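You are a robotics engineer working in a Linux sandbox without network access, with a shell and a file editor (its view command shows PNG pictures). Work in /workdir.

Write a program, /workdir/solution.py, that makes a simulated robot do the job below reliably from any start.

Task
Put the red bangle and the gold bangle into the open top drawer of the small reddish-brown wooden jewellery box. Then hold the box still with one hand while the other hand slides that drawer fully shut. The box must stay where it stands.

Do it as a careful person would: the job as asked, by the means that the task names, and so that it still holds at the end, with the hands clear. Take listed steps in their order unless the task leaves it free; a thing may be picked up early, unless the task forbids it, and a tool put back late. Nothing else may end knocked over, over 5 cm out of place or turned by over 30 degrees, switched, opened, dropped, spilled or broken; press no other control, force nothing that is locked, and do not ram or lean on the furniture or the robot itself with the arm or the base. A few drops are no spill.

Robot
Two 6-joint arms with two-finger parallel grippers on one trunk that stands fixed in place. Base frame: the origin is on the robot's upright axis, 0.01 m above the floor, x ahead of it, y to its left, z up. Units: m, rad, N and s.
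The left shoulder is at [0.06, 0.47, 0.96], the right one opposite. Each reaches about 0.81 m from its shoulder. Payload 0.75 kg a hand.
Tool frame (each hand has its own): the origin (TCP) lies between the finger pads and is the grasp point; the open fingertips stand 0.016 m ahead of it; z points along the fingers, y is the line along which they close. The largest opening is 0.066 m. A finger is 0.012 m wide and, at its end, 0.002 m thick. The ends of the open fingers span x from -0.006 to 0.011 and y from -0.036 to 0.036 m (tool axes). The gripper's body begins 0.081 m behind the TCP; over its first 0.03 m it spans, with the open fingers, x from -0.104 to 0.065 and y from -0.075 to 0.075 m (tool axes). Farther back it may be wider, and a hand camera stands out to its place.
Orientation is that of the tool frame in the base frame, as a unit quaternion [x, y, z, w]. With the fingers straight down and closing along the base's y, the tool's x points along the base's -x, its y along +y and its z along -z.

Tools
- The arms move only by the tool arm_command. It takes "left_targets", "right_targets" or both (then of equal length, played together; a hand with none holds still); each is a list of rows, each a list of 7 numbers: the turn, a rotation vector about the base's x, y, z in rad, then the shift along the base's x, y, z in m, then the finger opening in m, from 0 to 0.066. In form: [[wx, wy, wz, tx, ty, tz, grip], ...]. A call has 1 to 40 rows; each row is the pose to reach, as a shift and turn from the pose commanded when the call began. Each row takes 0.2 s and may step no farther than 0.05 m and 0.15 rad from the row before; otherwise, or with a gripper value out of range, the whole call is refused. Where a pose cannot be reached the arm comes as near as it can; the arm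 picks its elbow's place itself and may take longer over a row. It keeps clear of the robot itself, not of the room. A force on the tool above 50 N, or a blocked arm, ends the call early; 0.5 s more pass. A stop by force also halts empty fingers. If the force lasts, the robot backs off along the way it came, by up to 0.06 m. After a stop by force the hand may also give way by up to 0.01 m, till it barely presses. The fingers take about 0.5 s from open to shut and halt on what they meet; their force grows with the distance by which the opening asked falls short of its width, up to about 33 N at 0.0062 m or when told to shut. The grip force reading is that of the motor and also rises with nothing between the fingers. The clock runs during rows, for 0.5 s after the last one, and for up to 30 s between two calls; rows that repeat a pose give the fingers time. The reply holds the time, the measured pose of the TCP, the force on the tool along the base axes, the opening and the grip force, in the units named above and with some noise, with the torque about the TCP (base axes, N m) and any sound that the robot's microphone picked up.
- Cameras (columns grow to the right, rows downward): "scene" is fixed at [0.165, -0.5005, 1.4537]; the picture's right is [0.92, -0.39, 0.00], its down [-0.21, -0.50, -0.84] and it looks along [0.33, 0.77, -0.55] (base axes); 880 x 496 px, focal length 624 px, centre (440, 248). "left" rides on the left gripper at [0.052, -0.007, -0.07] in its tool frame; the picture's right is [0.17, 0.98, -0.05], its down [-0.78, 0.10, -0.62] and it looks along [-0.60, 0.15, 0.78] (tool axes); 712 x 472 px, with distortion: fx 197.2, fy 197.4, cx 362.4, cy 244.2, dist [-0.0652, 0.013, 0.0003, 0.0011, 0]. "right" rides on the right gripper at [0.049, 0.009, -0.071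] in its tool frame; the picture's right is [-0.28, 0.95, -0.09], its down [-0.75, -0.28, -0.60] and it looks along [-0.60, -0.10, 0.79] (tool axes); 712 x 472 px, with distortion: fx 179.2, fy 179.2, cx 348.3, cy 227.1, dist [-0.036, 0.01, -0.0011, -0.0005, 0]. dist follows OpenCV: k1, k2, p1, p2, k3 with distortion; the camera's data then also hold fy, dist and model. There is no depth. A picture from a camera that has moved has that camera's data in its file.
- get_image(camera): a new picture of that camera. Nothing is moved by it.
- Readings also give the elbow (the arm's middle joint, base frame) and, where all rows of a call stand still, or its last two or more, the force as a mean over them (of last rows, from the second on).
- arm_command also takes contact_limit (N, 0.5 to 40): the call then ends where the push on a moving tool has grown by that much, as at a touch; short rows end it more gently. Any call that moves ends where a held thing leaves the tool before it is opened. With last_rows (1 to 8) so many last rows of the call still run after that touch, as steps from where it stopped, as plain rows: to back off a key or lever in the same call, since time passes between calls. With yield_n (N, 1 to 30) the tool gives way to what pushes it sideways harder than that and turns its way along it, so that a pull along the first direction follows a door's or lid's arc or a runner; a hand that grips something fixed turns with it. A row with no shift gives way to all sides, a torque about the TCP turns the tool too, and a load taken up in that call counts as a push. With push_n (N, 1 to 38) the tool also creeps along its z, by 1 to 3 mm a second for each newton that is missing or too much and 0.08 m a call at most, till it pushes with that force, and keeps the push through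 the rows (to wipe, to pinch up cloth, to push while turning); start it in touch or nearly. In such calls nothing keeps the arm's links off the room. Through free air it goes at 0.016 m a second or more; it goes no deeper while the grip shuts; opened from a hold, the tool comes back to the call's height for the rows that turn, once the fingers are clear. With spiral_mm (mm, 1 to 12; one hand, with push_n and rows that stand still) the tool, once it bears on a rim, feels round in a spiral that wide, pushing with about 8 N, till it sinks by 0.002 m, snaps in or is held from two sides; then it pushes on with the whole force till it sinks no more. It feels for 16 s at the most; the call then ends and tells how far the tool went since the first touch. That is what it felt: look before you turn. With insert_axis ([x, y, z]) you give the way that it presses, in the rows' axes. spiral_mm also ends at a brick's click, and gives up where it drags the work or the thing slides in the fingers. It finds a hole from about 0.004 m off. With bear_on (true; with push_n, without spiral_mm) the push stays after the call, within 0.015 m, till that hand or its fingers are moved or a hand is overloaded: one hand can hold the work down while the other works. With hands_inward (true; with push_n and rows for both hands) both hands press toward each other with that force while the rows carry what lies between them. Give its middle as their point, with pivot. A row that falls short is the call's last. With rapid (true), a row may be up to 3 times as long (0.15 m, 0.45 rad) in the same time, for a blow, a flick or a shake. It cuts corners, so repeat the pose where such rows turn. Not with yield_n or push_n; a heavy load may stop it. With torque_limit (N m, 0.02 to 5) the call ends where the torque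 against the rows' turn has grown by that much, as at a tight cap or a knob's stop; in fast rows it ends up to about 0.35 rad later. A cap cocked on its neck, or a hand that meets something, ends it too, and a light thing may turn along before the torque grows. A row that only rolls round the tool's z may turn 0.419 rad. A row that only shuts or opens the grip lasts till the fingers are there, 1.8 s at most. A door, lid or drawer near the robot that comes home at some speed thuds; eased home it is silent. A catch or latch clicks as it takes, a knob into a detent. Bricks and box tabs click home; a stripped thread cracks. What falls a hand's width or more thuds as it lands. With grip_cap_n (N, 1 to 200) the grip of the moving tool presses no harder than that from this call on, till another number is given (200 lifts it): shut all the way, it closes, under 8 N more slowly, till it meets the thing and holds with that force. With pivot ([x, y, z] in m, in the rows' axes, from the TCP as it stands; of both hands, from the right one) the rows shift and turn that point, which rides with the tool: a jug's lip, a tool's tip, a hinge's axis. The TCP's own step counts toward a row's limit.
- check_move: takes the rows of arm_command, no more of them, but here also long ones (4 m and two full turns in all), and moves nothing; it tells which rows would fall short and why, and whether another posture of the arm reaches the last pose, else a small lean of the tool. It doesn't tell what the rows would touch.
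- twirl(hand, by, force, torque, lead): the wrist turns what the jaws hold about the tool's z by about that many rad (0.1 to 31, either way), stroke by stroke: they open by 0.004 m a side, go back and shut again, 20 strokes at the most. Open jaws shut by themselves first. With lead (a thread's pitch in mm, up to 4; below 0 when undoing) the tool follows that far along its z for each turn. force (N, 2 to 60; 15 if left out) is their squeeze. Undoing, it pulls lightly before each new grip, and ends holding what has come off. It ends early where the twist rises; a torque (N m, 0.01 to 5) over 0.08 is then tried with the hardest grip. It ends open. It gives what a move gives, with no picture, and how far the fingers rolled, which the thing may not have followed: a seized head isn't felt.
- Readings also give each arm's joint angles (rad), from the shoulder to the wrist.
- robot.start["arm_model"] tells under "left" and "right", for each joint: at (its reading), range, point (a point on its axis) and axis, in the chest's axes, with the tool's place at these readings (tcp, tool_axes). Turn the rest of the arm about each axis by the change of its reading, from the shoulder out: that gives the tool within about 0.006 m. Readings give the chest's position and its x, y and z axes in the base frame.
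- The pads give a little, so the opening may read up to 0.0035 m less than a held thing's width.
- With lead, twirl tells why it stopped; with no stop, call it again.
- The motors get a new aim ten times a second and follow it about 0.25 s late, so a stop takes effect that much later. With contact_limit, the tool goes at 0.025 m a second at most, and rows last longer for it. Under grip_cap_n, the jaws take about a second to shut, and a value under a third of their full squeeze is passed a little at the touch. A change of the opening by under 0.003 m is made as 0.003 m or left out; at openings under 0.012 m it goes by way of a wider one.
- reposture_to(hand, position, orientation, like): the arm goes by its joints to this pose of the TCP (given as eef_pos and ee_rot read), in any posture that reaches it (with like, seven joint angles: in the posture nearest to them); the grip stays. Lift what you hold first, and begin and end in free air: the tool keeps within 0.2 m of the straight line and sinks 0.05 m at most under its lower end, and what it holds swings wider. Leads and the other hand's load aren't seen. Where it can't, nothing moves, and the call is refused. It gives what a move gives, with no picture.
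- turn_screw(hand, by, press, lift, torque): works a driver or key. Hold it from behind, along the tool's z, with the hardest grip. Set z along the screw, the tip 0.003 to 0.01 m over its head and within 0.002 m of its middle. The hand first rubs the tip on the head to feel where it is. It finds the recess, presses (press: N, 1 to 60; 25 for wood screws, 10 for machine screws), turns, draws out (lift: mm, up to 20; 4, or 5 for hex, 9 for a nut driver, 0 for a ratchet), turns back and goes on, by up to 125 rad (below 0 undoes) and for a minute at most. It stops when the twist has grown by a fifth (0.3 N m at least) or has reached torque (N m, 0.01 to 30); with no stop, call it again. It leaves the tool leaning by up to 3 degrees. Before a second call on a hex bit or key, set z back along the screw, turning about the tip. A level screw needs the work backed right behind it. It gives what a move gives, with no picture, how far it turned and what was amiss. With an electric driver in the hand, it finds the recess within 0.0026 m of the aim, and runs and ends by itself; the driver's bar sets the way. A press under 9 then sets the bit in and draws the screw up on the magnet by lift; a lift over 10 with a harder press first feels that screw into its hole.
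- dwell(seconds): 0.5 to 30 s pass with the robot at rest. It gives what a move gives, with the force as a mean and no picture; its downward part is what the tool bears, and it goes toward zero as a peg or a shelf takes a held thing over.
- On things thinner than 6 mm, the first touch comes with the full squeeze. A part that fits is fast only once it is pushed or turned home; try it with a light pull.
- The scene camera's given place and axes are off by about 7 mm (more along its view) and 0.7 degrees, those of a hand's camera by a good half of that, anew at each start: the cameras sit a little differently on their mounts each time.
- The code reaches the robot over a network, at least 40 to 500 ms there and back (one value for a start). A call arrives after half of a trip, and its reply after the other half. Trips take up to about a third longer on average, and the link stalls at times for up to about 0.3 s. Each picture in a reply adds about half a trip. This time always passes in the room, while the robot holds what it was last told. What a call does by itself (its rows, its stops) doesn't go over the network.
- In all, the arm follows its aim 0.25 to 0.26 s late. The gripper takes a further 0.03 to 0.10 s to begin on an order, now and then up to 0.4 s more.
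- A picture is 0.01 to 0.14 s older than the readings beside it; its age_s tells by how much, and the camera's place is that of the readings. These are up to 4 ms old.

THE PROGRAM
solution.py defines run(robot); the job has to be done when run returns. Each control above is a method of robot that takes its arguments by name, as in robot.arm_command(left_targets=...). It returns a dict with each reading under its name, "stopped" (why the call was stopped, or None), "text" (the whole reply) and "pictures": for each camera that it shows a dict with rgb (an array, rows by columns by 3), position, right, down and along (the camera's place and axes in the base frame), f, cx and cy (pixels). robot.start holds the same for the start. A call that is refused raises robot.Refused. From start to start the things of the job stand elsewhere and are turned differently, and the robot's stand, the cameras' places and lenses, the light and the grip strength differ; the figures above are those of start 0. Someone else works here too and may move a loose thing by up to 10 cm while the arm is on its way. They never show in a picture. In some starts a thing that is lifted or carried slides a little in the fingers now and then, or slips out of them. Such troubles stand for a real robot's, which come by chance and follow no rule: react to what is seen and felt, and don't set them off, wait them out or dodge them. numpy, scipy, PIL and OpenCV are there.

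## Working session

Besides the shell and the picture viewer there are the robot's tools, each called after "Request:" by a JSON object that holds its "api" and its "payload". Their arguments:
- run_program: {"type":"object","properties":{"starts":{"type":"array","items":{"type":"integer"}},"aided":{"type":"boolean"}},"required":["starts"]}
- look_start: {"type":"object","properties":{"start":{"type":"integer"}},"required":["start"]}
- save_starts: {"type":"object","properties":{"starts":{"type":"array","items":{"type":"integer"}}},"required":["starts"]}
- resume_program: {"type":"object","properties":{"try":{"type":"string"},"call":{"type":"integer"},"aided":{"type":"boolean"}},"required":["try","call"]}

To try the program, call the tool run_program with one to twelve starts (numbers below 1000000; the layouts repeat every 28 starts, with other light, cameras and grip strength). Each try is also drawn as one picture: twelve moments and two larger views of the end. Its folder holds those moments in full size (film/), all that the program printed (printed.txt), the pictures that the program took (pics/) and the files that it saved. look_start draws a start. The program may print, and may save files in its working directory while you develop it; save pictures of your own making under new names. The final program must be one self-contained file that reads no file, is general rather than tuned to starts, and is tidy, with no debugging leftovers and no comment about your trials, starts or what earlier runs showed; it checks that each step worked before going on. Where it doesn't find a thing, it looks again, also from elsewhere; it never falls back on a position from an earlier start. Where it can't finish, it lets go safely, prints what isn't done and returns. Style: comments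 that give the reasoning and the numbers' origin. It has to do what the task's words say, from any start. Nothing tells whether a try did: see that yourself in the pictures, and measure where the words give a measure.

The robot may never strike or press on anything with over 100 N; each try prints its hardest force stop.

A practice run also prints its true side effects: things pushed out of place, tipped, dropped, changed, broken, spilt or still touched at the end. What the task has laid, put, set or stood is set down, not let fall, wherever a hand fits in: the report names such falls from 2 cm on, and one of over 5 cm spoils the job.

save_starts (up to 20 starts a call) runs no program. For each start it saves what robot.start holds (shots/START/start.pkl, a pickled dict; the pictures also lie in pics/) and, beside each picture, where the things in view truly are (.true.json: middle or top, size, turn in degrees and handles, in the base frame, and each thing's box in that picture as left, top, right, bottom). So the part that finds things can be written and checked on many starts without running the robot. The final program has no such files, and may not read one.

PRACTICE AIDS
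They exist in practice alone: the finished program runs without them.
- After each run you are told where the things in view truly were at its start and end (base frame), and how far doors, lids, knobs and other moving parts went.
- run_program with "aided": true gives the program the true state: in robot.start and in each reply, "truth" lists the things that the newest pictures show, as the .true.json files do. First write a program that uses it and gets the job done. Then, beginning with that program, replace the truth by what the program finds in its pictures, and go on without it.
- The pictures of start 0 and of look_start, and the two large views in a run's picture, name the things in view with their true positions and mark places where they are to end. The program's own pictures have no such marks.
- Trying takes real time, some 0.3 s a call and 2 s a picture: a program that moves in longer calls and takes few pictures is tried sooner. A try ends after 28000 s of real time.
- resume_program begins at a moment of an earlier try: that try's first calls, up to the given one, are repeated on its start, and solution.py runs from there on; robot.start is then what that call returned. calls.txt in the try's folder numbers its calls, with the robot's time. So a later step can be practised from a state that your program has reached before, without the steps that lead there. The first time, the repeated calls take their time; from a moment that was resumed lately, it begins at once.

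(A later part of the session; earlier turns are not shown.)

Request:
{"api": "run_program", "payload": {"starts": [236,237,238,239,240,241,242,243,244,245,246,247]}}

```text
start 236: the program ran to its end; ended at 216 s after 150 calls; force stops 0; side effects: none; picture: runs/031_start236/film.png
truly, at the start (base frame, m): bangle middle [0.355, 0.182, 0.858], turned -86.0 degrees; jewels drawer4 top [0.463, -0.038, 1.016], turned -43.0 degrees; bangle middle [0.651, -0.154, 0.858], turned -106.0 degrees; jewelry chest middle [0.537, 0.042, 0.959], turned -43.0 degrees; jewelry chest top drawer middle [0.45, -0.052, 1.023], slid to 0.1057 (shut 0.0, open 0.108); alarm clock middle [0.622, 0.332, 0.934], turned -57.0 degrees; finger ring middle [0.469, -0.096, 1.019], turned -40.0 degrees
truly, at the end (base frame, m): bangle middle [0.579, 0.025, 1.02], turned -111.0 degrees; bangle middle [0.519, 0.081, 1.02], turned -100.0 degrees; jewelry chest middle [0.537, 0.042, 0.959], turned -42.0 degrees; jewelry chest top drawer middle [0.522, 0.026, 1.023], slid to 0.0 (shut 0.0, open 0.108)
truly, parts that move: jewelry chest top drawer slides from 0 (shut) to 108 (open) mm: 105.7 at the start, -0 to 105.7 on the way, 0 at the end; jewelry chest third drawer slides from 0 (shut) to 108 (open) mm: 0 at the start, 0 to 0 on the way, 0 at the end; jewelry chest second drawer slides from 0 (shut) to 108 (open) mm: 0 at the start, 0 to 0 on the way, 0 at the end; jewelry chest bottom drawer slides from 0 (shut) to 108 (open) mm: 0 at the start, 0 to 0 on the way, 0 at the end; bureau top left drawer slides from 0 (shut) to 349 (open) mm: 0 at the start, 0 to 0 on the way, 0 at the end; bureau top centre drawer slides from 0 (shut) to 349 (open)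 mm: 0 at the start, 0 to 0 on the way, 0 at the end
Done.

start 237: the program ran to its end; ended at 223 s after 137 calls; force stops 0; side effects: none; picture: runs/031_start237/film.png
truly, at the start (base frame, m): bangle middle [0.371, 0.093, 0.733], turned -165.0 degrees; jewels drawer4 top [0.545, -0.053, 0.871], turned -38.0 degrees; bangle middle [0.559, -0.128, 0.733], turned -38.0 degrees; jewelry chest middle [0.605, 0.023, 0.822], turned -38.0 degrees; jewelry chest top drawer middle [0.534, -0.066, 0.878], slid to 0.0941 (shut 0.0, open 0.094); finger ring middle [0.478, -0.051, 0.874], turned -38.0 degrees; finger ring middle [0.514, -0.079, 0.874], turned -39.0 degrees; finger ring middle [0.553, -0.103, 0.874], turned -35.0 degrees; jewelry chest third drawer middle [0.592, 0.008, 0.837], slid to 0.0 (shut 0.0, open 0.094); jewelry chest second drawer middle [0.592, 0.008, 0.796], slid to 0.0 (shut 0.0, open 0.094)
truly, at the end (base frame, m): bangle middle [0.645, 0.013, 0.875], turned -171.0 degrees; bangle middle [0.585, 0.061, 0.875], turned -65.0 degrees; jewelry chest middle [0.606, 0.023, 0.822], turned -38.0 degrees; jewelry chest top drawer middle [0.594, 0.008, 0.878], slid to 0.0 (shut 0.0, open 0.094)
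truly, parts that move: jewelry chest top drawer slides from 0 (shut) to 94 (open) mm: 94.1 at the start, -0 to 94.1 on the way, 0 at the end; jewelry chest third drawer slides from 0 (shut) to 94 (open) mm: 0 at the start, 0 to 0 on the way, 0 at the end; jewelry chest second drawer slides from 0 (shut) to 94 (open) mm: 0 at the start, 0 to 0 on the way, 0 at the end; jewelry chest bottom drawer slides from 0 (shut) to 94 (open) mm: 0 at the start, 0 to 0 on the way, 0 at the end; bureau top left drawer slides from 0 (shut) to 305 (open) mm: 0 at the start, 0 to 0 on the way, 0 at the end; bureau middle left drawer slides from 0 (shut) to 305 (open) mm: 0 at the start, 0 to 0 on the way, 0 at the end; bureau top centre drawer slides from 0 (shut) to 305 (open) mm: 0 at the start, 0 to 0 on the way, 0 at the end
Done.

start 238: the program ran to its end; ended at 232 s after 144 calls; force stops 0; side effects: none; picture: runs/031_start238/film.png
truly, at the start (base frame, m): bangle middle [0.476, 0.267, 0.736], turned -94.0 degrees; jewels drawer4 top [0.595, 0.033, 0.874], turned -21.0 degrees; bangle middle [0.581, -0.048, 0.736], turned -169.0 degrees; jewelry chest middle [0.63, 0.123, 0.825], turned -21.0 degrees; jewelry chest top drawer middle [0.589, 0.017, 0.881], slid to 0.0941 (shut 0.0, open 0.094); finger ring middle [0.618, -0.012, 0.877], turned -18.0 degrees
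truly, at the end (base frame, m): bangle middle [0.602, 0.145, 0.878], turned -91.0 degrees; jewels drawer4 top [0.629, 0.12, 0.874], turned -21.0 degrees; bangle middle [0.603, 0.147, 0.885], turned 179.0 degrees; jewelry chest middle [0.63, 0.123, 0.825], turned -21.0 degrees; jewelry chest top drawer middle [0.623, 0.105, 0.881], slid to 0.0 (shut 0.0, open 0.094)
truly, parts that move: jewelry chest top drawer slides from 0 (shut) to 94 (open) mm: 94.1 at the start, -0 to 94.1 on the way, 0 at the end; jewelry chest third drawer slides from 0 (shut) to 94 (open) mm: 0 at the start, 0 to 0 on the way, 0 at the end; jewelry chest second drawer slides from 0 (shut) to 94 (open) mm: 0 at the start, 0 to 0 on the way, 0 at the end; jewelry chest bottom drawer slides from 0 (shut) to 94 (open) mm: 0 at the start, 0 to 0 on the way, 0 at the end; bureau top left drawer slides from 0 (shut) to 305 (open) mm: 0 at the start, 0 to 0 on the way, 0 at the end; bureau middle left drawer slides from 0 (shut) to 305 (open) mm: 0 at the start, 0 to 0 on the way, 0 at the end; bureau top centre drawer slides from 0 (shut) to 305 (open) mm: 0 at the start, 0 to 0 on the way, 0 at the end
Done.

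start 239: the program ran to its end; ended at 269 s after 142 calls; force stops 0; side effects: none; picture: runs/031_start239/film.png
truly, at the start (base frame, m): bangle middle [0.429, 0.033, 0.772], turned 69.0 degrees; jewels drawer4 top [0.532, -0.039, 0.917], turned -49.0 degrees; bangle middle [0.593, -0.178, 0.772], turned -32.0 degrees; jewelry chest middle [0.608, 0.028, 0.865], turned -49.0 degrees; jewelry chest top drawer middle [0.519, -0.051, 0.923], slid to 0.0985 (shut 0.0, open 0.098); finger ring middle [0.464, -0.025, 0.919], turned -48.0 degrees; finger ring middle [0.496, -0.06, 0.919], turned -50.0 degrees; finger ring middle [0.532, -0.092, 0.919], turned -46.0 degrees; jewelry chest third drawer middle [0.593, 0.014, 0.881], slid to 0.0 (shut 0.0, open 0.098); jewelry chest second drawer middle [0.593, 0.014, 0.838], slid to 0.0 (shut 0.0, open 0.098)
truly, at the end (base frame, m): bangle middle [0.596, 0.07, 0.92], turned 98.0 degrees; bangle middle [0.647, 0.008, 0.92], turned -50.0 degrees; jewelry chest middle [0.609, 0.027, 0.865], turned -49.0 degrees; jewelry chest top drawer middle [0.593, 0.014, 0.923], slid to 0.0 (shut 0.0, open 0.098)
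truly, parts that move: jewelry chest top drawer slides from 0 (shut) to 98 (open) mm: 98.5 at the start, -0 to 98.5 on the way, 0 at the end; jewelry chest third drawer slides from 0 (shut) to 98 (open) mm: 0 at the start, 0 to 0 on the way, 0 at the end; jewelry chest second drawer slides from 0 (shut) to 98 (open) mm: 0 at the start, 0 to 0 on the way, 0 at the end; jewelry chest bottom drawer slides from 0 (shut) to 98 (open) mm: 0 at the start, 0 to 0 on the way, 0 at the end; bureau top left drawer slides from 0 (shut) to 319 (open) mm: 0 at the start, 0 to 0 on the way, 0 at the end; bureau middle left drawer slides from 0 (shut) to 319 (open) mm: 0 at the start, 0 to 0 on the way, 0 at the end; bureau top centre drawer slides from 0 (shut) to 319 (open) mm: 0 at the start, 0 to 0 on the way, 0 at the end
Done.

start 240: the program ran to its end; ended at 217 s after 150 calls; force stops 0; side effects: none; picture: runs/031_start240/film.png
truly, at the start (base frame, m): bangle middle [0.526, 0.144, 0.835], turned 86.0 degrees; jewels drawer4 top [0.508, -0.083, 0.991], turned -98.0 degrees; bangle middle [0.491, -0.264, 0.835], turned 161.0 degrees; jewelry chest middle [0.617, -0.098, 0.935], turned -98.0 degrees; jewelry chest top drawer middle [0.489, -0.08, 0.999], slid to 0.107 (shut 0.0, open 0.107); finger ring middle [0.464, -0.12, 0.994], turned -95.0 degrees; finger ring middle [0.465, -0.067, 0.994], turned -99.0 degrees; finger ring middle [0.471, -0.017, 0.994], turned -98.0 degrees; jewelry chest third drawer middle [0.595, -0.095, 0.952], slid to 0.0 (shut 0.0, open 0.107); jewelry chest second drawer middle [0.595, -0.095, 0.906], slid to 0.0 (shut 0.0, open 0.107)
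truly, at the end (base frame, m): bangle middle [0.634, -0.054, 0.996], turned 79.0 degrees; bangle middle [0.619, -0.14, 0.996], turned 27.0 degrees; jewelry chest middle [0.618, -0.098, 0.935], turned -98.0 degrees; jewelry chest top drawer middle [0.596, -0.095, 0.999], slid to 0.0 (shut 0.0, open 0.107)
truly, parts that move: jewelry chest top drawer slides from 0 (shut) to 107 (open) mm: 107 at the start, -0 to 107 on the way, 0 at the end; jewelry chest third drawer slides from 0 (shut) to 107 (open) mm: 0 at the start, 0 to 0 on the way, 0 at the end; jewelry chest second drawer slides from 0 (shut) to 107 (open) mm: 0 at the start, 0 to 0 on the way, 0 at the end; jewelry chest bottom drawer slides from 0 (shut) to 107 (open) mm: 0 at the start, 0 to 0 on the way, 0 at the end; bureau top left drawer slides from 0 (shut) to 346 (open) mm: 0 at the start, 0 to 0 on the way, 0 at the end
Done.

start 241: the program ran to its end; ended at 251 s after 140 calls; force stops 0; side effects: none; picture: runs/031_start241/film.png
truly, at the start (base frame, m): bangle middle [0.566, 0.197, 0.865], turned 19.0 degrees; jewels drawer4 top [0.438, 0.022, 1.025], turned -123.0 degrees; bangle middle [0.504, -0.276, 0.865], turned 16.0 degrees; jewelry chest middle [0.53, -0.039, 0.968], turned -123.0 degrees; jewelry chest top drawer middle [0.422, 0.033, 1.033], slid to 0.1068 (shut 0.0, open 0.109); finger ring middle [0.433, 0.1, 1.028], turned -123.0 degrees; finger ring middle [0.406, 0.055, 1.028], turned -124.0 degrees
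truly, at the end (base frame, m): bangle middle [0.57, -0.01, 1.029], turned 80.0 degrees; bangle middle [0.523, -0.081, 1.029], turned 25.0 degrees; jewelry chest middle [0.53, -0.039, 0.968], turned -123.0 degrees; jewelry chest top drawer middle [0.511, -0.026, 1.033], slid to 0.0 (shut 0.0, open 0.109)
truly, parts that move: jewelry chest top drawer slides from 0 (shut) to 109 (open) mm: 106.8 at the start, -0 to 106.8 on the way, 0 at the end; jewelry chest third drawer slides from 0 (shut) to 109 (open) mm: 0 at the start, 0 to 0 on the way, 0 at the end; jewelry chest second drawer slides from 0 (shut) to 109 (open) mm: 0 at the start, 0 to 0 on the way, 0 at the end; jewelry chest bottom drawer slides from 0 (shut) to 109 (open) mm: 0 at the start, 0 to 0 on the way, 0 at the end; bureau top left drawer slides from 0 (shut) to 353 (open) mm: 0 at the start, 0 to 0 on the way, 0 at the end; bureau top centre drawer slides from 0 (shut) to 353 (open) mm: 0 at the start, 0 to 0 on the way, 0 at the end
Done.

start 242: the program ran to its end; ended at 226 s after 143 calls; force stops 0; side effects: none; picture: runs/031_start242/film.png
truly, at the start (base frame, m): bangle middle [0.548, 0.145, 0.845], turned 94.0 degrees; jewels drawer4 top [0.514, -0.117, 1.001], turned -100.0 degrees; bangle middle [0.446, -0.24, 0.845], turned -117.0 degrees; jewelry chest middle [0.619, -0.135, 0.945], turned -100.0 degrees; jewelry chest top drawer middle [0.495, -0.114, 1.008], slid to 0.104 (shut 0.0, open 0.106); finger ring middle [0.469, -0.152, 1.004], turned -97.0 degrees; television middle [0.641, -0.702, 1.091], turned -95.0 degrees; finger ring middle [0.472, -0.1, 1.004], turned -101.0 degrees
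truly, at the end (base frame, m): bangle middle [0.638, -0.092, 1.005], turned 47.0 degrees; bangle middle [0.627, -0.178, 1.005], turned 144.0 degrees; jewelry chest middle [0.62, -0.135, 0.945], turned -100.0 degrees; jewelry chest top drawer middle [0.598, -0.131, 1.008], slid to 0.0 (shut 0.0, open 0.106)
truly, parts that move: jewelry chest top drawer slides from 0 (shut) to 106 (open) mm: 104 at the start, -0 to 104 on the way, 0 at the end; jewelry chest third drawer slides from 0 (shut) to 106 (open) mm: 0 at the start, 0 to 0 on the way, 0 at the end; jewelry chest second drawer slides from 0 (shut) to 106 (open) mm: 0 at the start, 0 to 0 on the way, 0 at the end; jewelry chest bottom drawer slides from 0 (shut) to 106 (open) mm: 0 at the start, 0 to 0 on the way, 0 at the end; bureau top left drawer slides from 0 (shut) to 344 (open) mm: 0 at the start, 0 to 0 on the way, 0 at the end; bureau top centre drawer slides from 0 (shut) to 344 (open) mm: -0 at the start, -0 to -0 on the way, -0 at the end
Done.

start 243: the program ran to its end; ended at 230 s after 146 calls; force stops 0; side effects: none; picture: runs/031_start243/film.png
truly, at the start (base frame, m): bangle middle [0.472, -0.15, 0.748], turned 55.0 degrees; jewels drawer4 top [0.426, -0.294, 0.887], turned -93.0 degrees; bangle middle [0.448, -0.478, 0.748], turned 116.0 degrees; jewelry chest middle [0.521, -0.299, 0.837], turned -93.0 degrees; jewelry chest top drawer middle [0.409, -0.293, 0.894], slid to 0.093 (shut 0.0, open 0.095); finger ring middle [0.39, -0.331, 0.89], turned -90.0 degrees; finger ring middle [0.387, -0.284, 0.89], turned -94.0 degrees; finger ring middle [0.388, -0.238, 0.89], turned -93.0 degrees; jewelry chest third drawer middle [0.502, -0.298, 0.852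], slid to 0.0 (shut 0.0, open 0.095); jewelry chest second drawer middle [0.502, -0.298, 0.811], slid to 0.0 (shut 0.0, open 0.095)
truly, at the end (base frame, m): bangle middle [0.535, -0.263, 0.891], turned 141.0 degrees; jewels drawer4 top [0.519, -0.299, 0.887], turned -93.0 degrees; bangle middle [0.533, -0.339, 0.891], turned 99.0 degrees; jewelry chest middle [0.521, -0.299, 0.837], turned -93.0 degrees; jewelry chest top drawer middle [0.502, -0.298, 0.894], slid to 0.0 (shut 0.0, open 0.095); finger ring middle [0.48, -0.289, 0.89], turned -94.0 degrees
truly, parts that move: jewelry chest top drawer slides from 0 (shut) to 95 (open) mm: 93 at the start, -0 to 93 on the way, 0 at the end; jewelry chest third drawer slides from 0 (shut) to 95 (open) mm: 0 at the start, 0 to 0 on the way, 0 at the end; jewelry chest second drawer slides from 0 (shut) to 95 (open) mm: 0 at the start, 0 to 0 on the way, 0 at the end; jewelry chest bottom drawer slides from 0 (shut) to 95 (open) mm: 0 at the start, 0 to 0 on the way, 0 at the end; bureau top left drawer slides from 0 (shut) to 307 (open) mm: 0 at the start, 0 to 0 on the way, 0 at the end; bureau top centre drawer slides from 0 (shut) to 307 (open) mm: 0 at the start, 0 to 0 on the way, 0 at the end
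Done.

start 244: the program ran to its end; ended at 237 s after 154 calls; force stops 0; side effects: none; picture: runs/031_start244/film.png
truly, at the start (base frame, m): bangle middle [0.303, 0.193, 0.875], turned -104.0 degrees; jewels drawer4 top [0.51, 0.03, 1.036], turned -52.0 degrees; bangle middle [0.519, -0.121, 0.875], turned 77.0 degrees; jewelry chest middle [0.592, 0.095, 0.978], turned -52.0 degrees; jewelry chest top drawer middle [0.495, 0.018, 1.043], slid to 0.1014 (shut 0.0, open 0.11); alarm clock middle [0.63, 0.303, 0.952], turned -7.0 degrees
truly, at the end (base frame, m): bangle middle [0.577, 0.142, 1.04], turned -57.0 degrees; bangle middle [0.621, 0.064, 1.04], turned 88.0 degrees; jewelry chest middle [0.592, 0.095, 0.978], turned -52.0 degrees; jewelry chest top drawer middle [0.574, 0.081, 1.043], slid to 0.0 (shut 0.0, open 0.11)
truly, parts that move: jewelry chest top drawer slides from 0 (shut) to 110 (open) mm: 101.4 at the start, -0 to 110 on the way, 0 at the end; jewelry chest third drawer slides from 0 (shut) to 110 (open) mm: 0 at the start, 0 to 0 on the way, 0 at the end; jewelry chest second drawer slides from 0 (shut) to 110 (open) mm: 0 at the start, 0 to 0 on the way, 0 at the end; jewelry chest bottom drawer slides from 0 (shut) to 110 (open) mm: 0 at the start, 0 to 0 on the way, 0 at the end; bureau top left drawer slides from 0 (shut) to 356 (open) mm: 0 at the start, 0 to 0 on the way, 0 at the end; bureau top centre drawer slides from 0 (shut) to 356 (open) mm: 0 at the start, 0 to 0 on the way, 0 at the end
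Trouble: the bangle slipped out of the right hand
Done.

start 245: the program ran to its end; ended at 240 s after 151 calls; force stops 0; side effects: none; picture: runs/031_start245/film.png
truly, at the start (base frame, m): bangle middle [0.522, -0.076, 0.863], turned -41.0 degrees; jewels drawer4 top [0.439, -0.284, 1.023], turned -87.0 degrees; bangle middle [0.393, -0.435, 0.863], turned 147.0 degrees; jewelry chest middle [0.551, -0.278, 0.966], turned -87.0 degrees; jewelry chest top drawer middle [0.419, -0.286, 1.031], slid to 0.1096 (shut 0.0, open 0.11); finger ring middle [0.402, -0.331, 1.026], turned -84.0 degrees; finger ring middle [0.392, -0.277, 1.026], turned -88.0 degrees; finger ring middle [0.388, -0.225, 1.026], turned -86.0 degrees; jewelry chest third drawer middle [0.529, -0.279, 0.983], slid to 0.0 (shut 0.0, open 0.11); jewelry chest second drawer middle [0.529, -0.279, 0.935], slid to 0.0 (shut 0.0, open 0.11); jewelry chest bottom drawer middle [0.529, -0.279, 0.888], slid to 0.0 (shut 0.0, open 0.11)
truly, at the end (base frame, m): bangle middle [0.568, -0.32, 1.028], turned -49.0 degrees; jewels drawer4 top [0.548, -0.278, 1.023], turned -87.0 degrees; bangle middle [0.565, -0.232, 1.028], turned 82.0 degrees; jewelry chest middle [0.551, -0.278, 0.966], turned -87.0 degrees; jewelry chest top drawer middle [0.529, -0.279, 1.031], slid to 0.0 (shut 0.0, open 0.11); jewelry chest third drawer middle [0.529, -0.279, 0.983], slid to 0.0 (shut 0.0, open 0.11)
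truly, parts that move: jewelry chest top drawer slides from 0 (shut) to 110 (open) mm: 109.6 at the start, -0 to 109.6 on the way, 0 at the end; jewelry chest third drawer slides from 0 (shut) to 110 (open) mm: 0 at the start, 0 to 0 on the way, 0 at the end; jewelry chest second drawer slides from 0 (shut) to 110 (open) mm: 0 at the start, 0 to 0 on the way, 0 at the end; jewelry chest bottom drawer slides from 0 (shut) to 110 (open) mm: 0 at the start, 0 to 0 on the way, 0 at the end; bureau top left drawer slides from 0 (shut) to 355 (open) mm: 0 at the start, 0 to 0 on the way, 0 at the end; bureau top centre drawer slides from 0 (shut) to 355 (open) mm: -0 at the start, -0 to -0 on the way, -0 at the end
Done.

start 246: the program ran to its end; ended at 227 s after 157 calls; force stops 0; side effects: none; picture: runs/031_start246/film.png
truly, at the start (base frame, m): bangle middle [0.439, 0.085, 0.861], turned 166.0 degrees; jewels drawer4 top [0.567, 0.012, 1.022], turned -42.0 degrees; bangle middle [0.667, -0.193, 0.861], turned 24.0 degrees; jewelry chest middle [0.643, 0.097, 0.964], turned -42.0 degrees; jewelry chest top drawer middle [0.554, -0.003, 1.03], slid to 0.1103 (shut 0.0, open 0.11)
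truly, at the end (base frame, m): bangle middle [0.625, 0.14, 1.026], turned 169.0 degrees; bangle middle [0.682, 0.081, 1.026], turned 49.0 degrees; jewelry chest middle [0.644, 0.098, 0.964], turned -42.0 degrees; jewelry chest top drawer middle [0.628, 0.081, 1.03], slid to 0.0 (shut 0.0, open 0.11)
truly, parts that move: jewelry chest top drawer slides from 0 (shut) to 110 (open) mm: 110.3 at the start, -0 to 110.3 on the way, 0 at the end; jewelry chest third drawer slides from 0 (shut) to 110 (open) mm: 0 at the start, 0 to 0 on the way, 0 at the end; jewelry chest second drawer slides from 0 (shut) to 110 (open) mm: 0 at the start, 0 to 0.1 on the way, 0.1 at the end; jewelry chest bottom drawer slides from 0 (shut) to 110 (open) mm: 0 at the start, 0 to 0 on the way, 0 at the end; bureau top left drawer slides from 0 (shut) to 357 (open) mm: 0 at the start, 0 to 0 on the way, 0 at the end; bureau top centre drawer slides from 0 (shut) to 357 (open) mm: 0 at the start, 0 to 0 on the way, 0 at the end
Done.

start 247: the program ran to its end; ended at 218 s after 150 calls; force stops 0; side effects: none; picture: runs/031_start247/film.png
truly, at the start (base frame, m): bangle middle [0.369, 0.046, 0.872], turned -9.0 degrees; jewels drawer4 top [0.524, 0.011, 1.033], turned -46.0 degrees; bangle middle [0.534, -0.103, 0.872], turned 13.0 degrees; jewelry chest middle [0.605, 0.09, 0.975], turned -46.0 degrees; jewelry chest top drawer middle [0.51, -0.003, 1.041], slid to 0.1103 (shut 0.0, open 0.11); alarm clock middle [0.555, 0.346, 0.95], turned -37.0 degrees
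truly, at the end (base frame, m): bangle middle [0.644, 0.064, 1.037], turned -27.0 degrees; bangle middle [0.586, 0.132, 1.037], turned 14.0 degrees; jewelry chest middle [0.605, 0.09, 0.975], turned -46.0 degrees; jewelry chest top drawer middle [0.589, 0.074, 1.041], slid to 0.0 (shut 0.0, open 0.11)
truly, parts that move: jewelry chest top drawer slides from 0 (shut) to 110 (open) mm: 110.3 at the start, -0 to 110.3 on the way, 0 at the end; jewelry chest third drawer slides from 0 (shut) to 110 (open) mm: 0 at the start, 0 to 0 on the way, 0 at the end; jewelry chest second drawer slides from 0 (shut) to 110 (open) mm: 0 at the start, 0 to 0 on the way, 0 at the end; jewelry chest bottom drawer slides from 0 (shut) to 110 (open) mm: 0 at the start, 0 to 0 on the way, 0 at the end; bureau top left drawer slides from 0 (shut) to 357 (open) mm: 0 at the start, 0 to 0 on the way, 0 at the end; bureau top centre drawer slides from 0 (shut) to 357 (open) mm: 0 at the start, 0 to 0 on the way, 0 at the end
Done.
```

View /workdir/runs/031_start238/film.png

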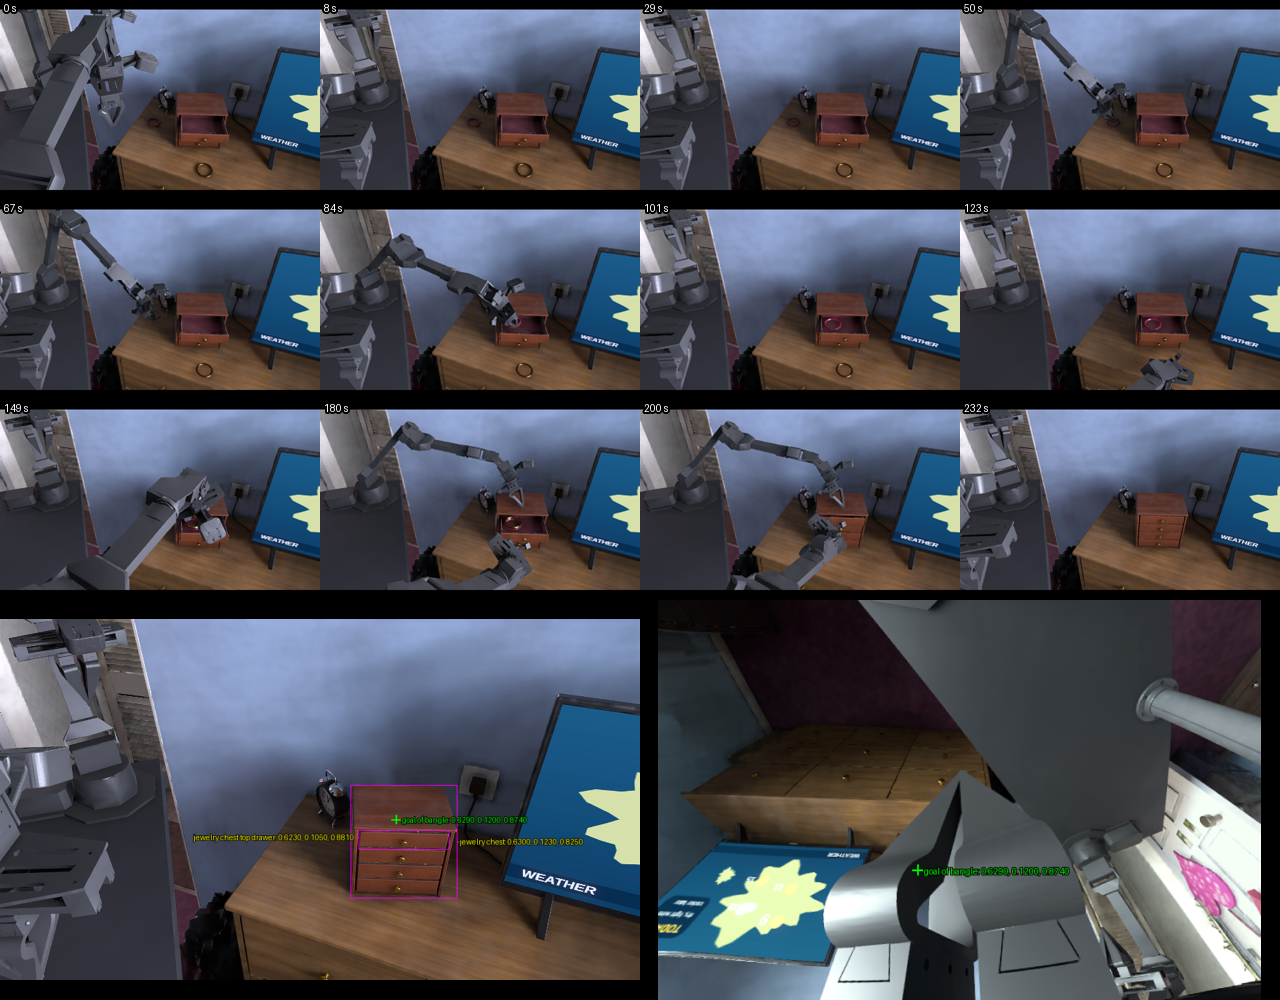

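View /workdir/runs/031_start244/film.png

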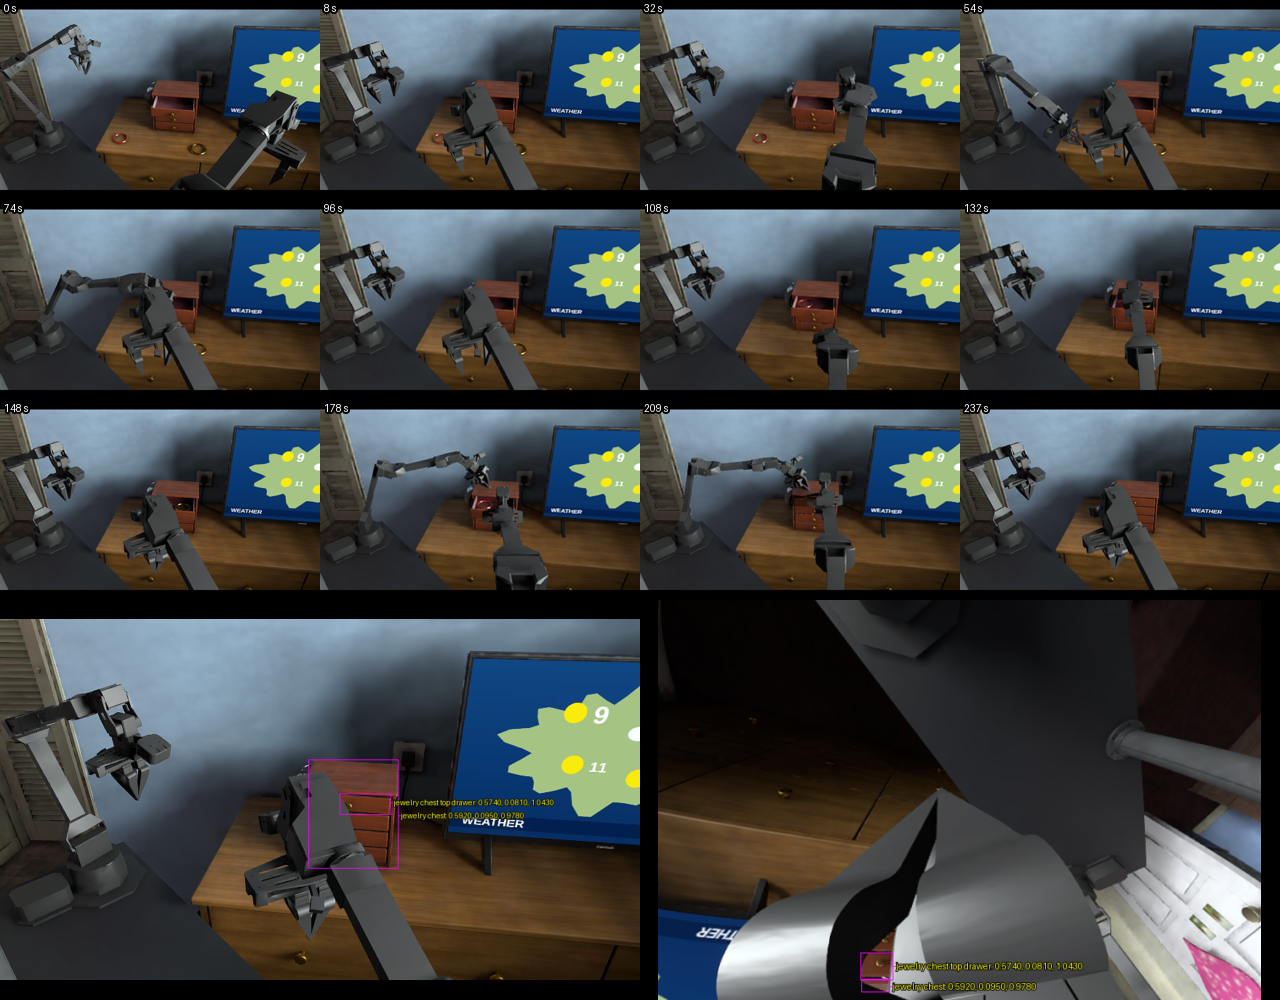

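```bash
cd /workdir && for s in 238 244; do echo == $s; cat runs/031_start$s/printed.txt; done; echo; cmp solution.py dev/final_d.py && echo same; grep -nE "open\(|pickle|imwrite|\.save\(|truth|import " solution.py; grep -niE "start [0-9]|\btrial|earlier run|debug|TODO" solution.py; grep -n "print(" solution.py; sed -n 1,400p runs/031_start244/calls.txt | cut -c1-150 | sed -n 40,110p
```

```text
== 238
Done.
== 244
Trouble: the bangle slipped out of the right hand
Done.

same
15:import functools
16:import itertools
17:from dataclasses import dataclass
19:import cv2
20:import numpy as np
21:from scipy import ndimage
22:from scipy.sparse import csgraph
23:from scipy.spatial import KDTree
24:from scipy.spatial.transform import Rotation
1958:            print("Trouble:", trouble)
1959:    print("Not done: " + "; ".join(job.undone()) if job.undone() else "Done.")
40 71.7 s arm_command
41 73.1 s arm_command
42 74.3 s arm_command
43 75.5 s arm_command
44 76.3 s arm_command
45 77.2 s arm_command
46 78.0 s arm_command
47 78.8 s arm_command
48 79.6 s arm_command
49 80.3 s arm_command
50 81.3 s arm_command
51 83.8 s arm_command
52 83.9 s get_image
53 89.7 s arm_command
54 89.8 s get_image
55 95.6 s arm_command
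56 99.3 s arm_command
57 102.3 s arm_command
58 102.4 s get_image
59 104.0 s arm_command
60 104.1 s get_image
61 105.4 s arm_command
62 106.2 s arm_command
63 107.0 s arm_command
64 107.8 s arm_command
65 108.5 s arm_command
66 109.4 s arm_command
67 110.2 s arm_command
68 111.0 s arm_command
69 112.0 s arm_command
70 113.0 s arm_command
71 113.8 s arm_command
72 114.6 s arm_command
73 115.6 s arm_command
74 115.7 s get_image
75 118.4 s arm_command
76 125.3 s arm_command
77 125.5 s get_image
78 126.6 s arm_command
79 128.2 s arm_command
80 129.4 s arm_command
81 130.8 s arm_command
82 132.0 s arm_command
83 133.7 s arm_command
84 134.5 s arm_command
85 135.3 s arm_command
86 136.7 s arm_command
87 140.1 s arm_command
88 143.6 s arm_command
89 146.8 s arm_command
90 147.6 s reposture_to
91 147.7 s get_image
92 151.8 s arm_command
93 151.9 s get_image
94 155.8 s arm_command
95 160.5 s arm_command
96 160.6 s get_image
97 167.3 s arm_command
98 172.1 s arm_command
99 172.2 s get_image
100 173.7 s arm_command
101 177.7 s arm_command
102 177.7 s get_image
103 179.1 s arm_command
104 180.1 s arm_command
105 181.1 s arm_command
106 181.9 s arm_command
107 182.7 s arm_command
108 183.6 s arm_command
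109 184.4 s arm_command
110 185.2 s arm_command
```

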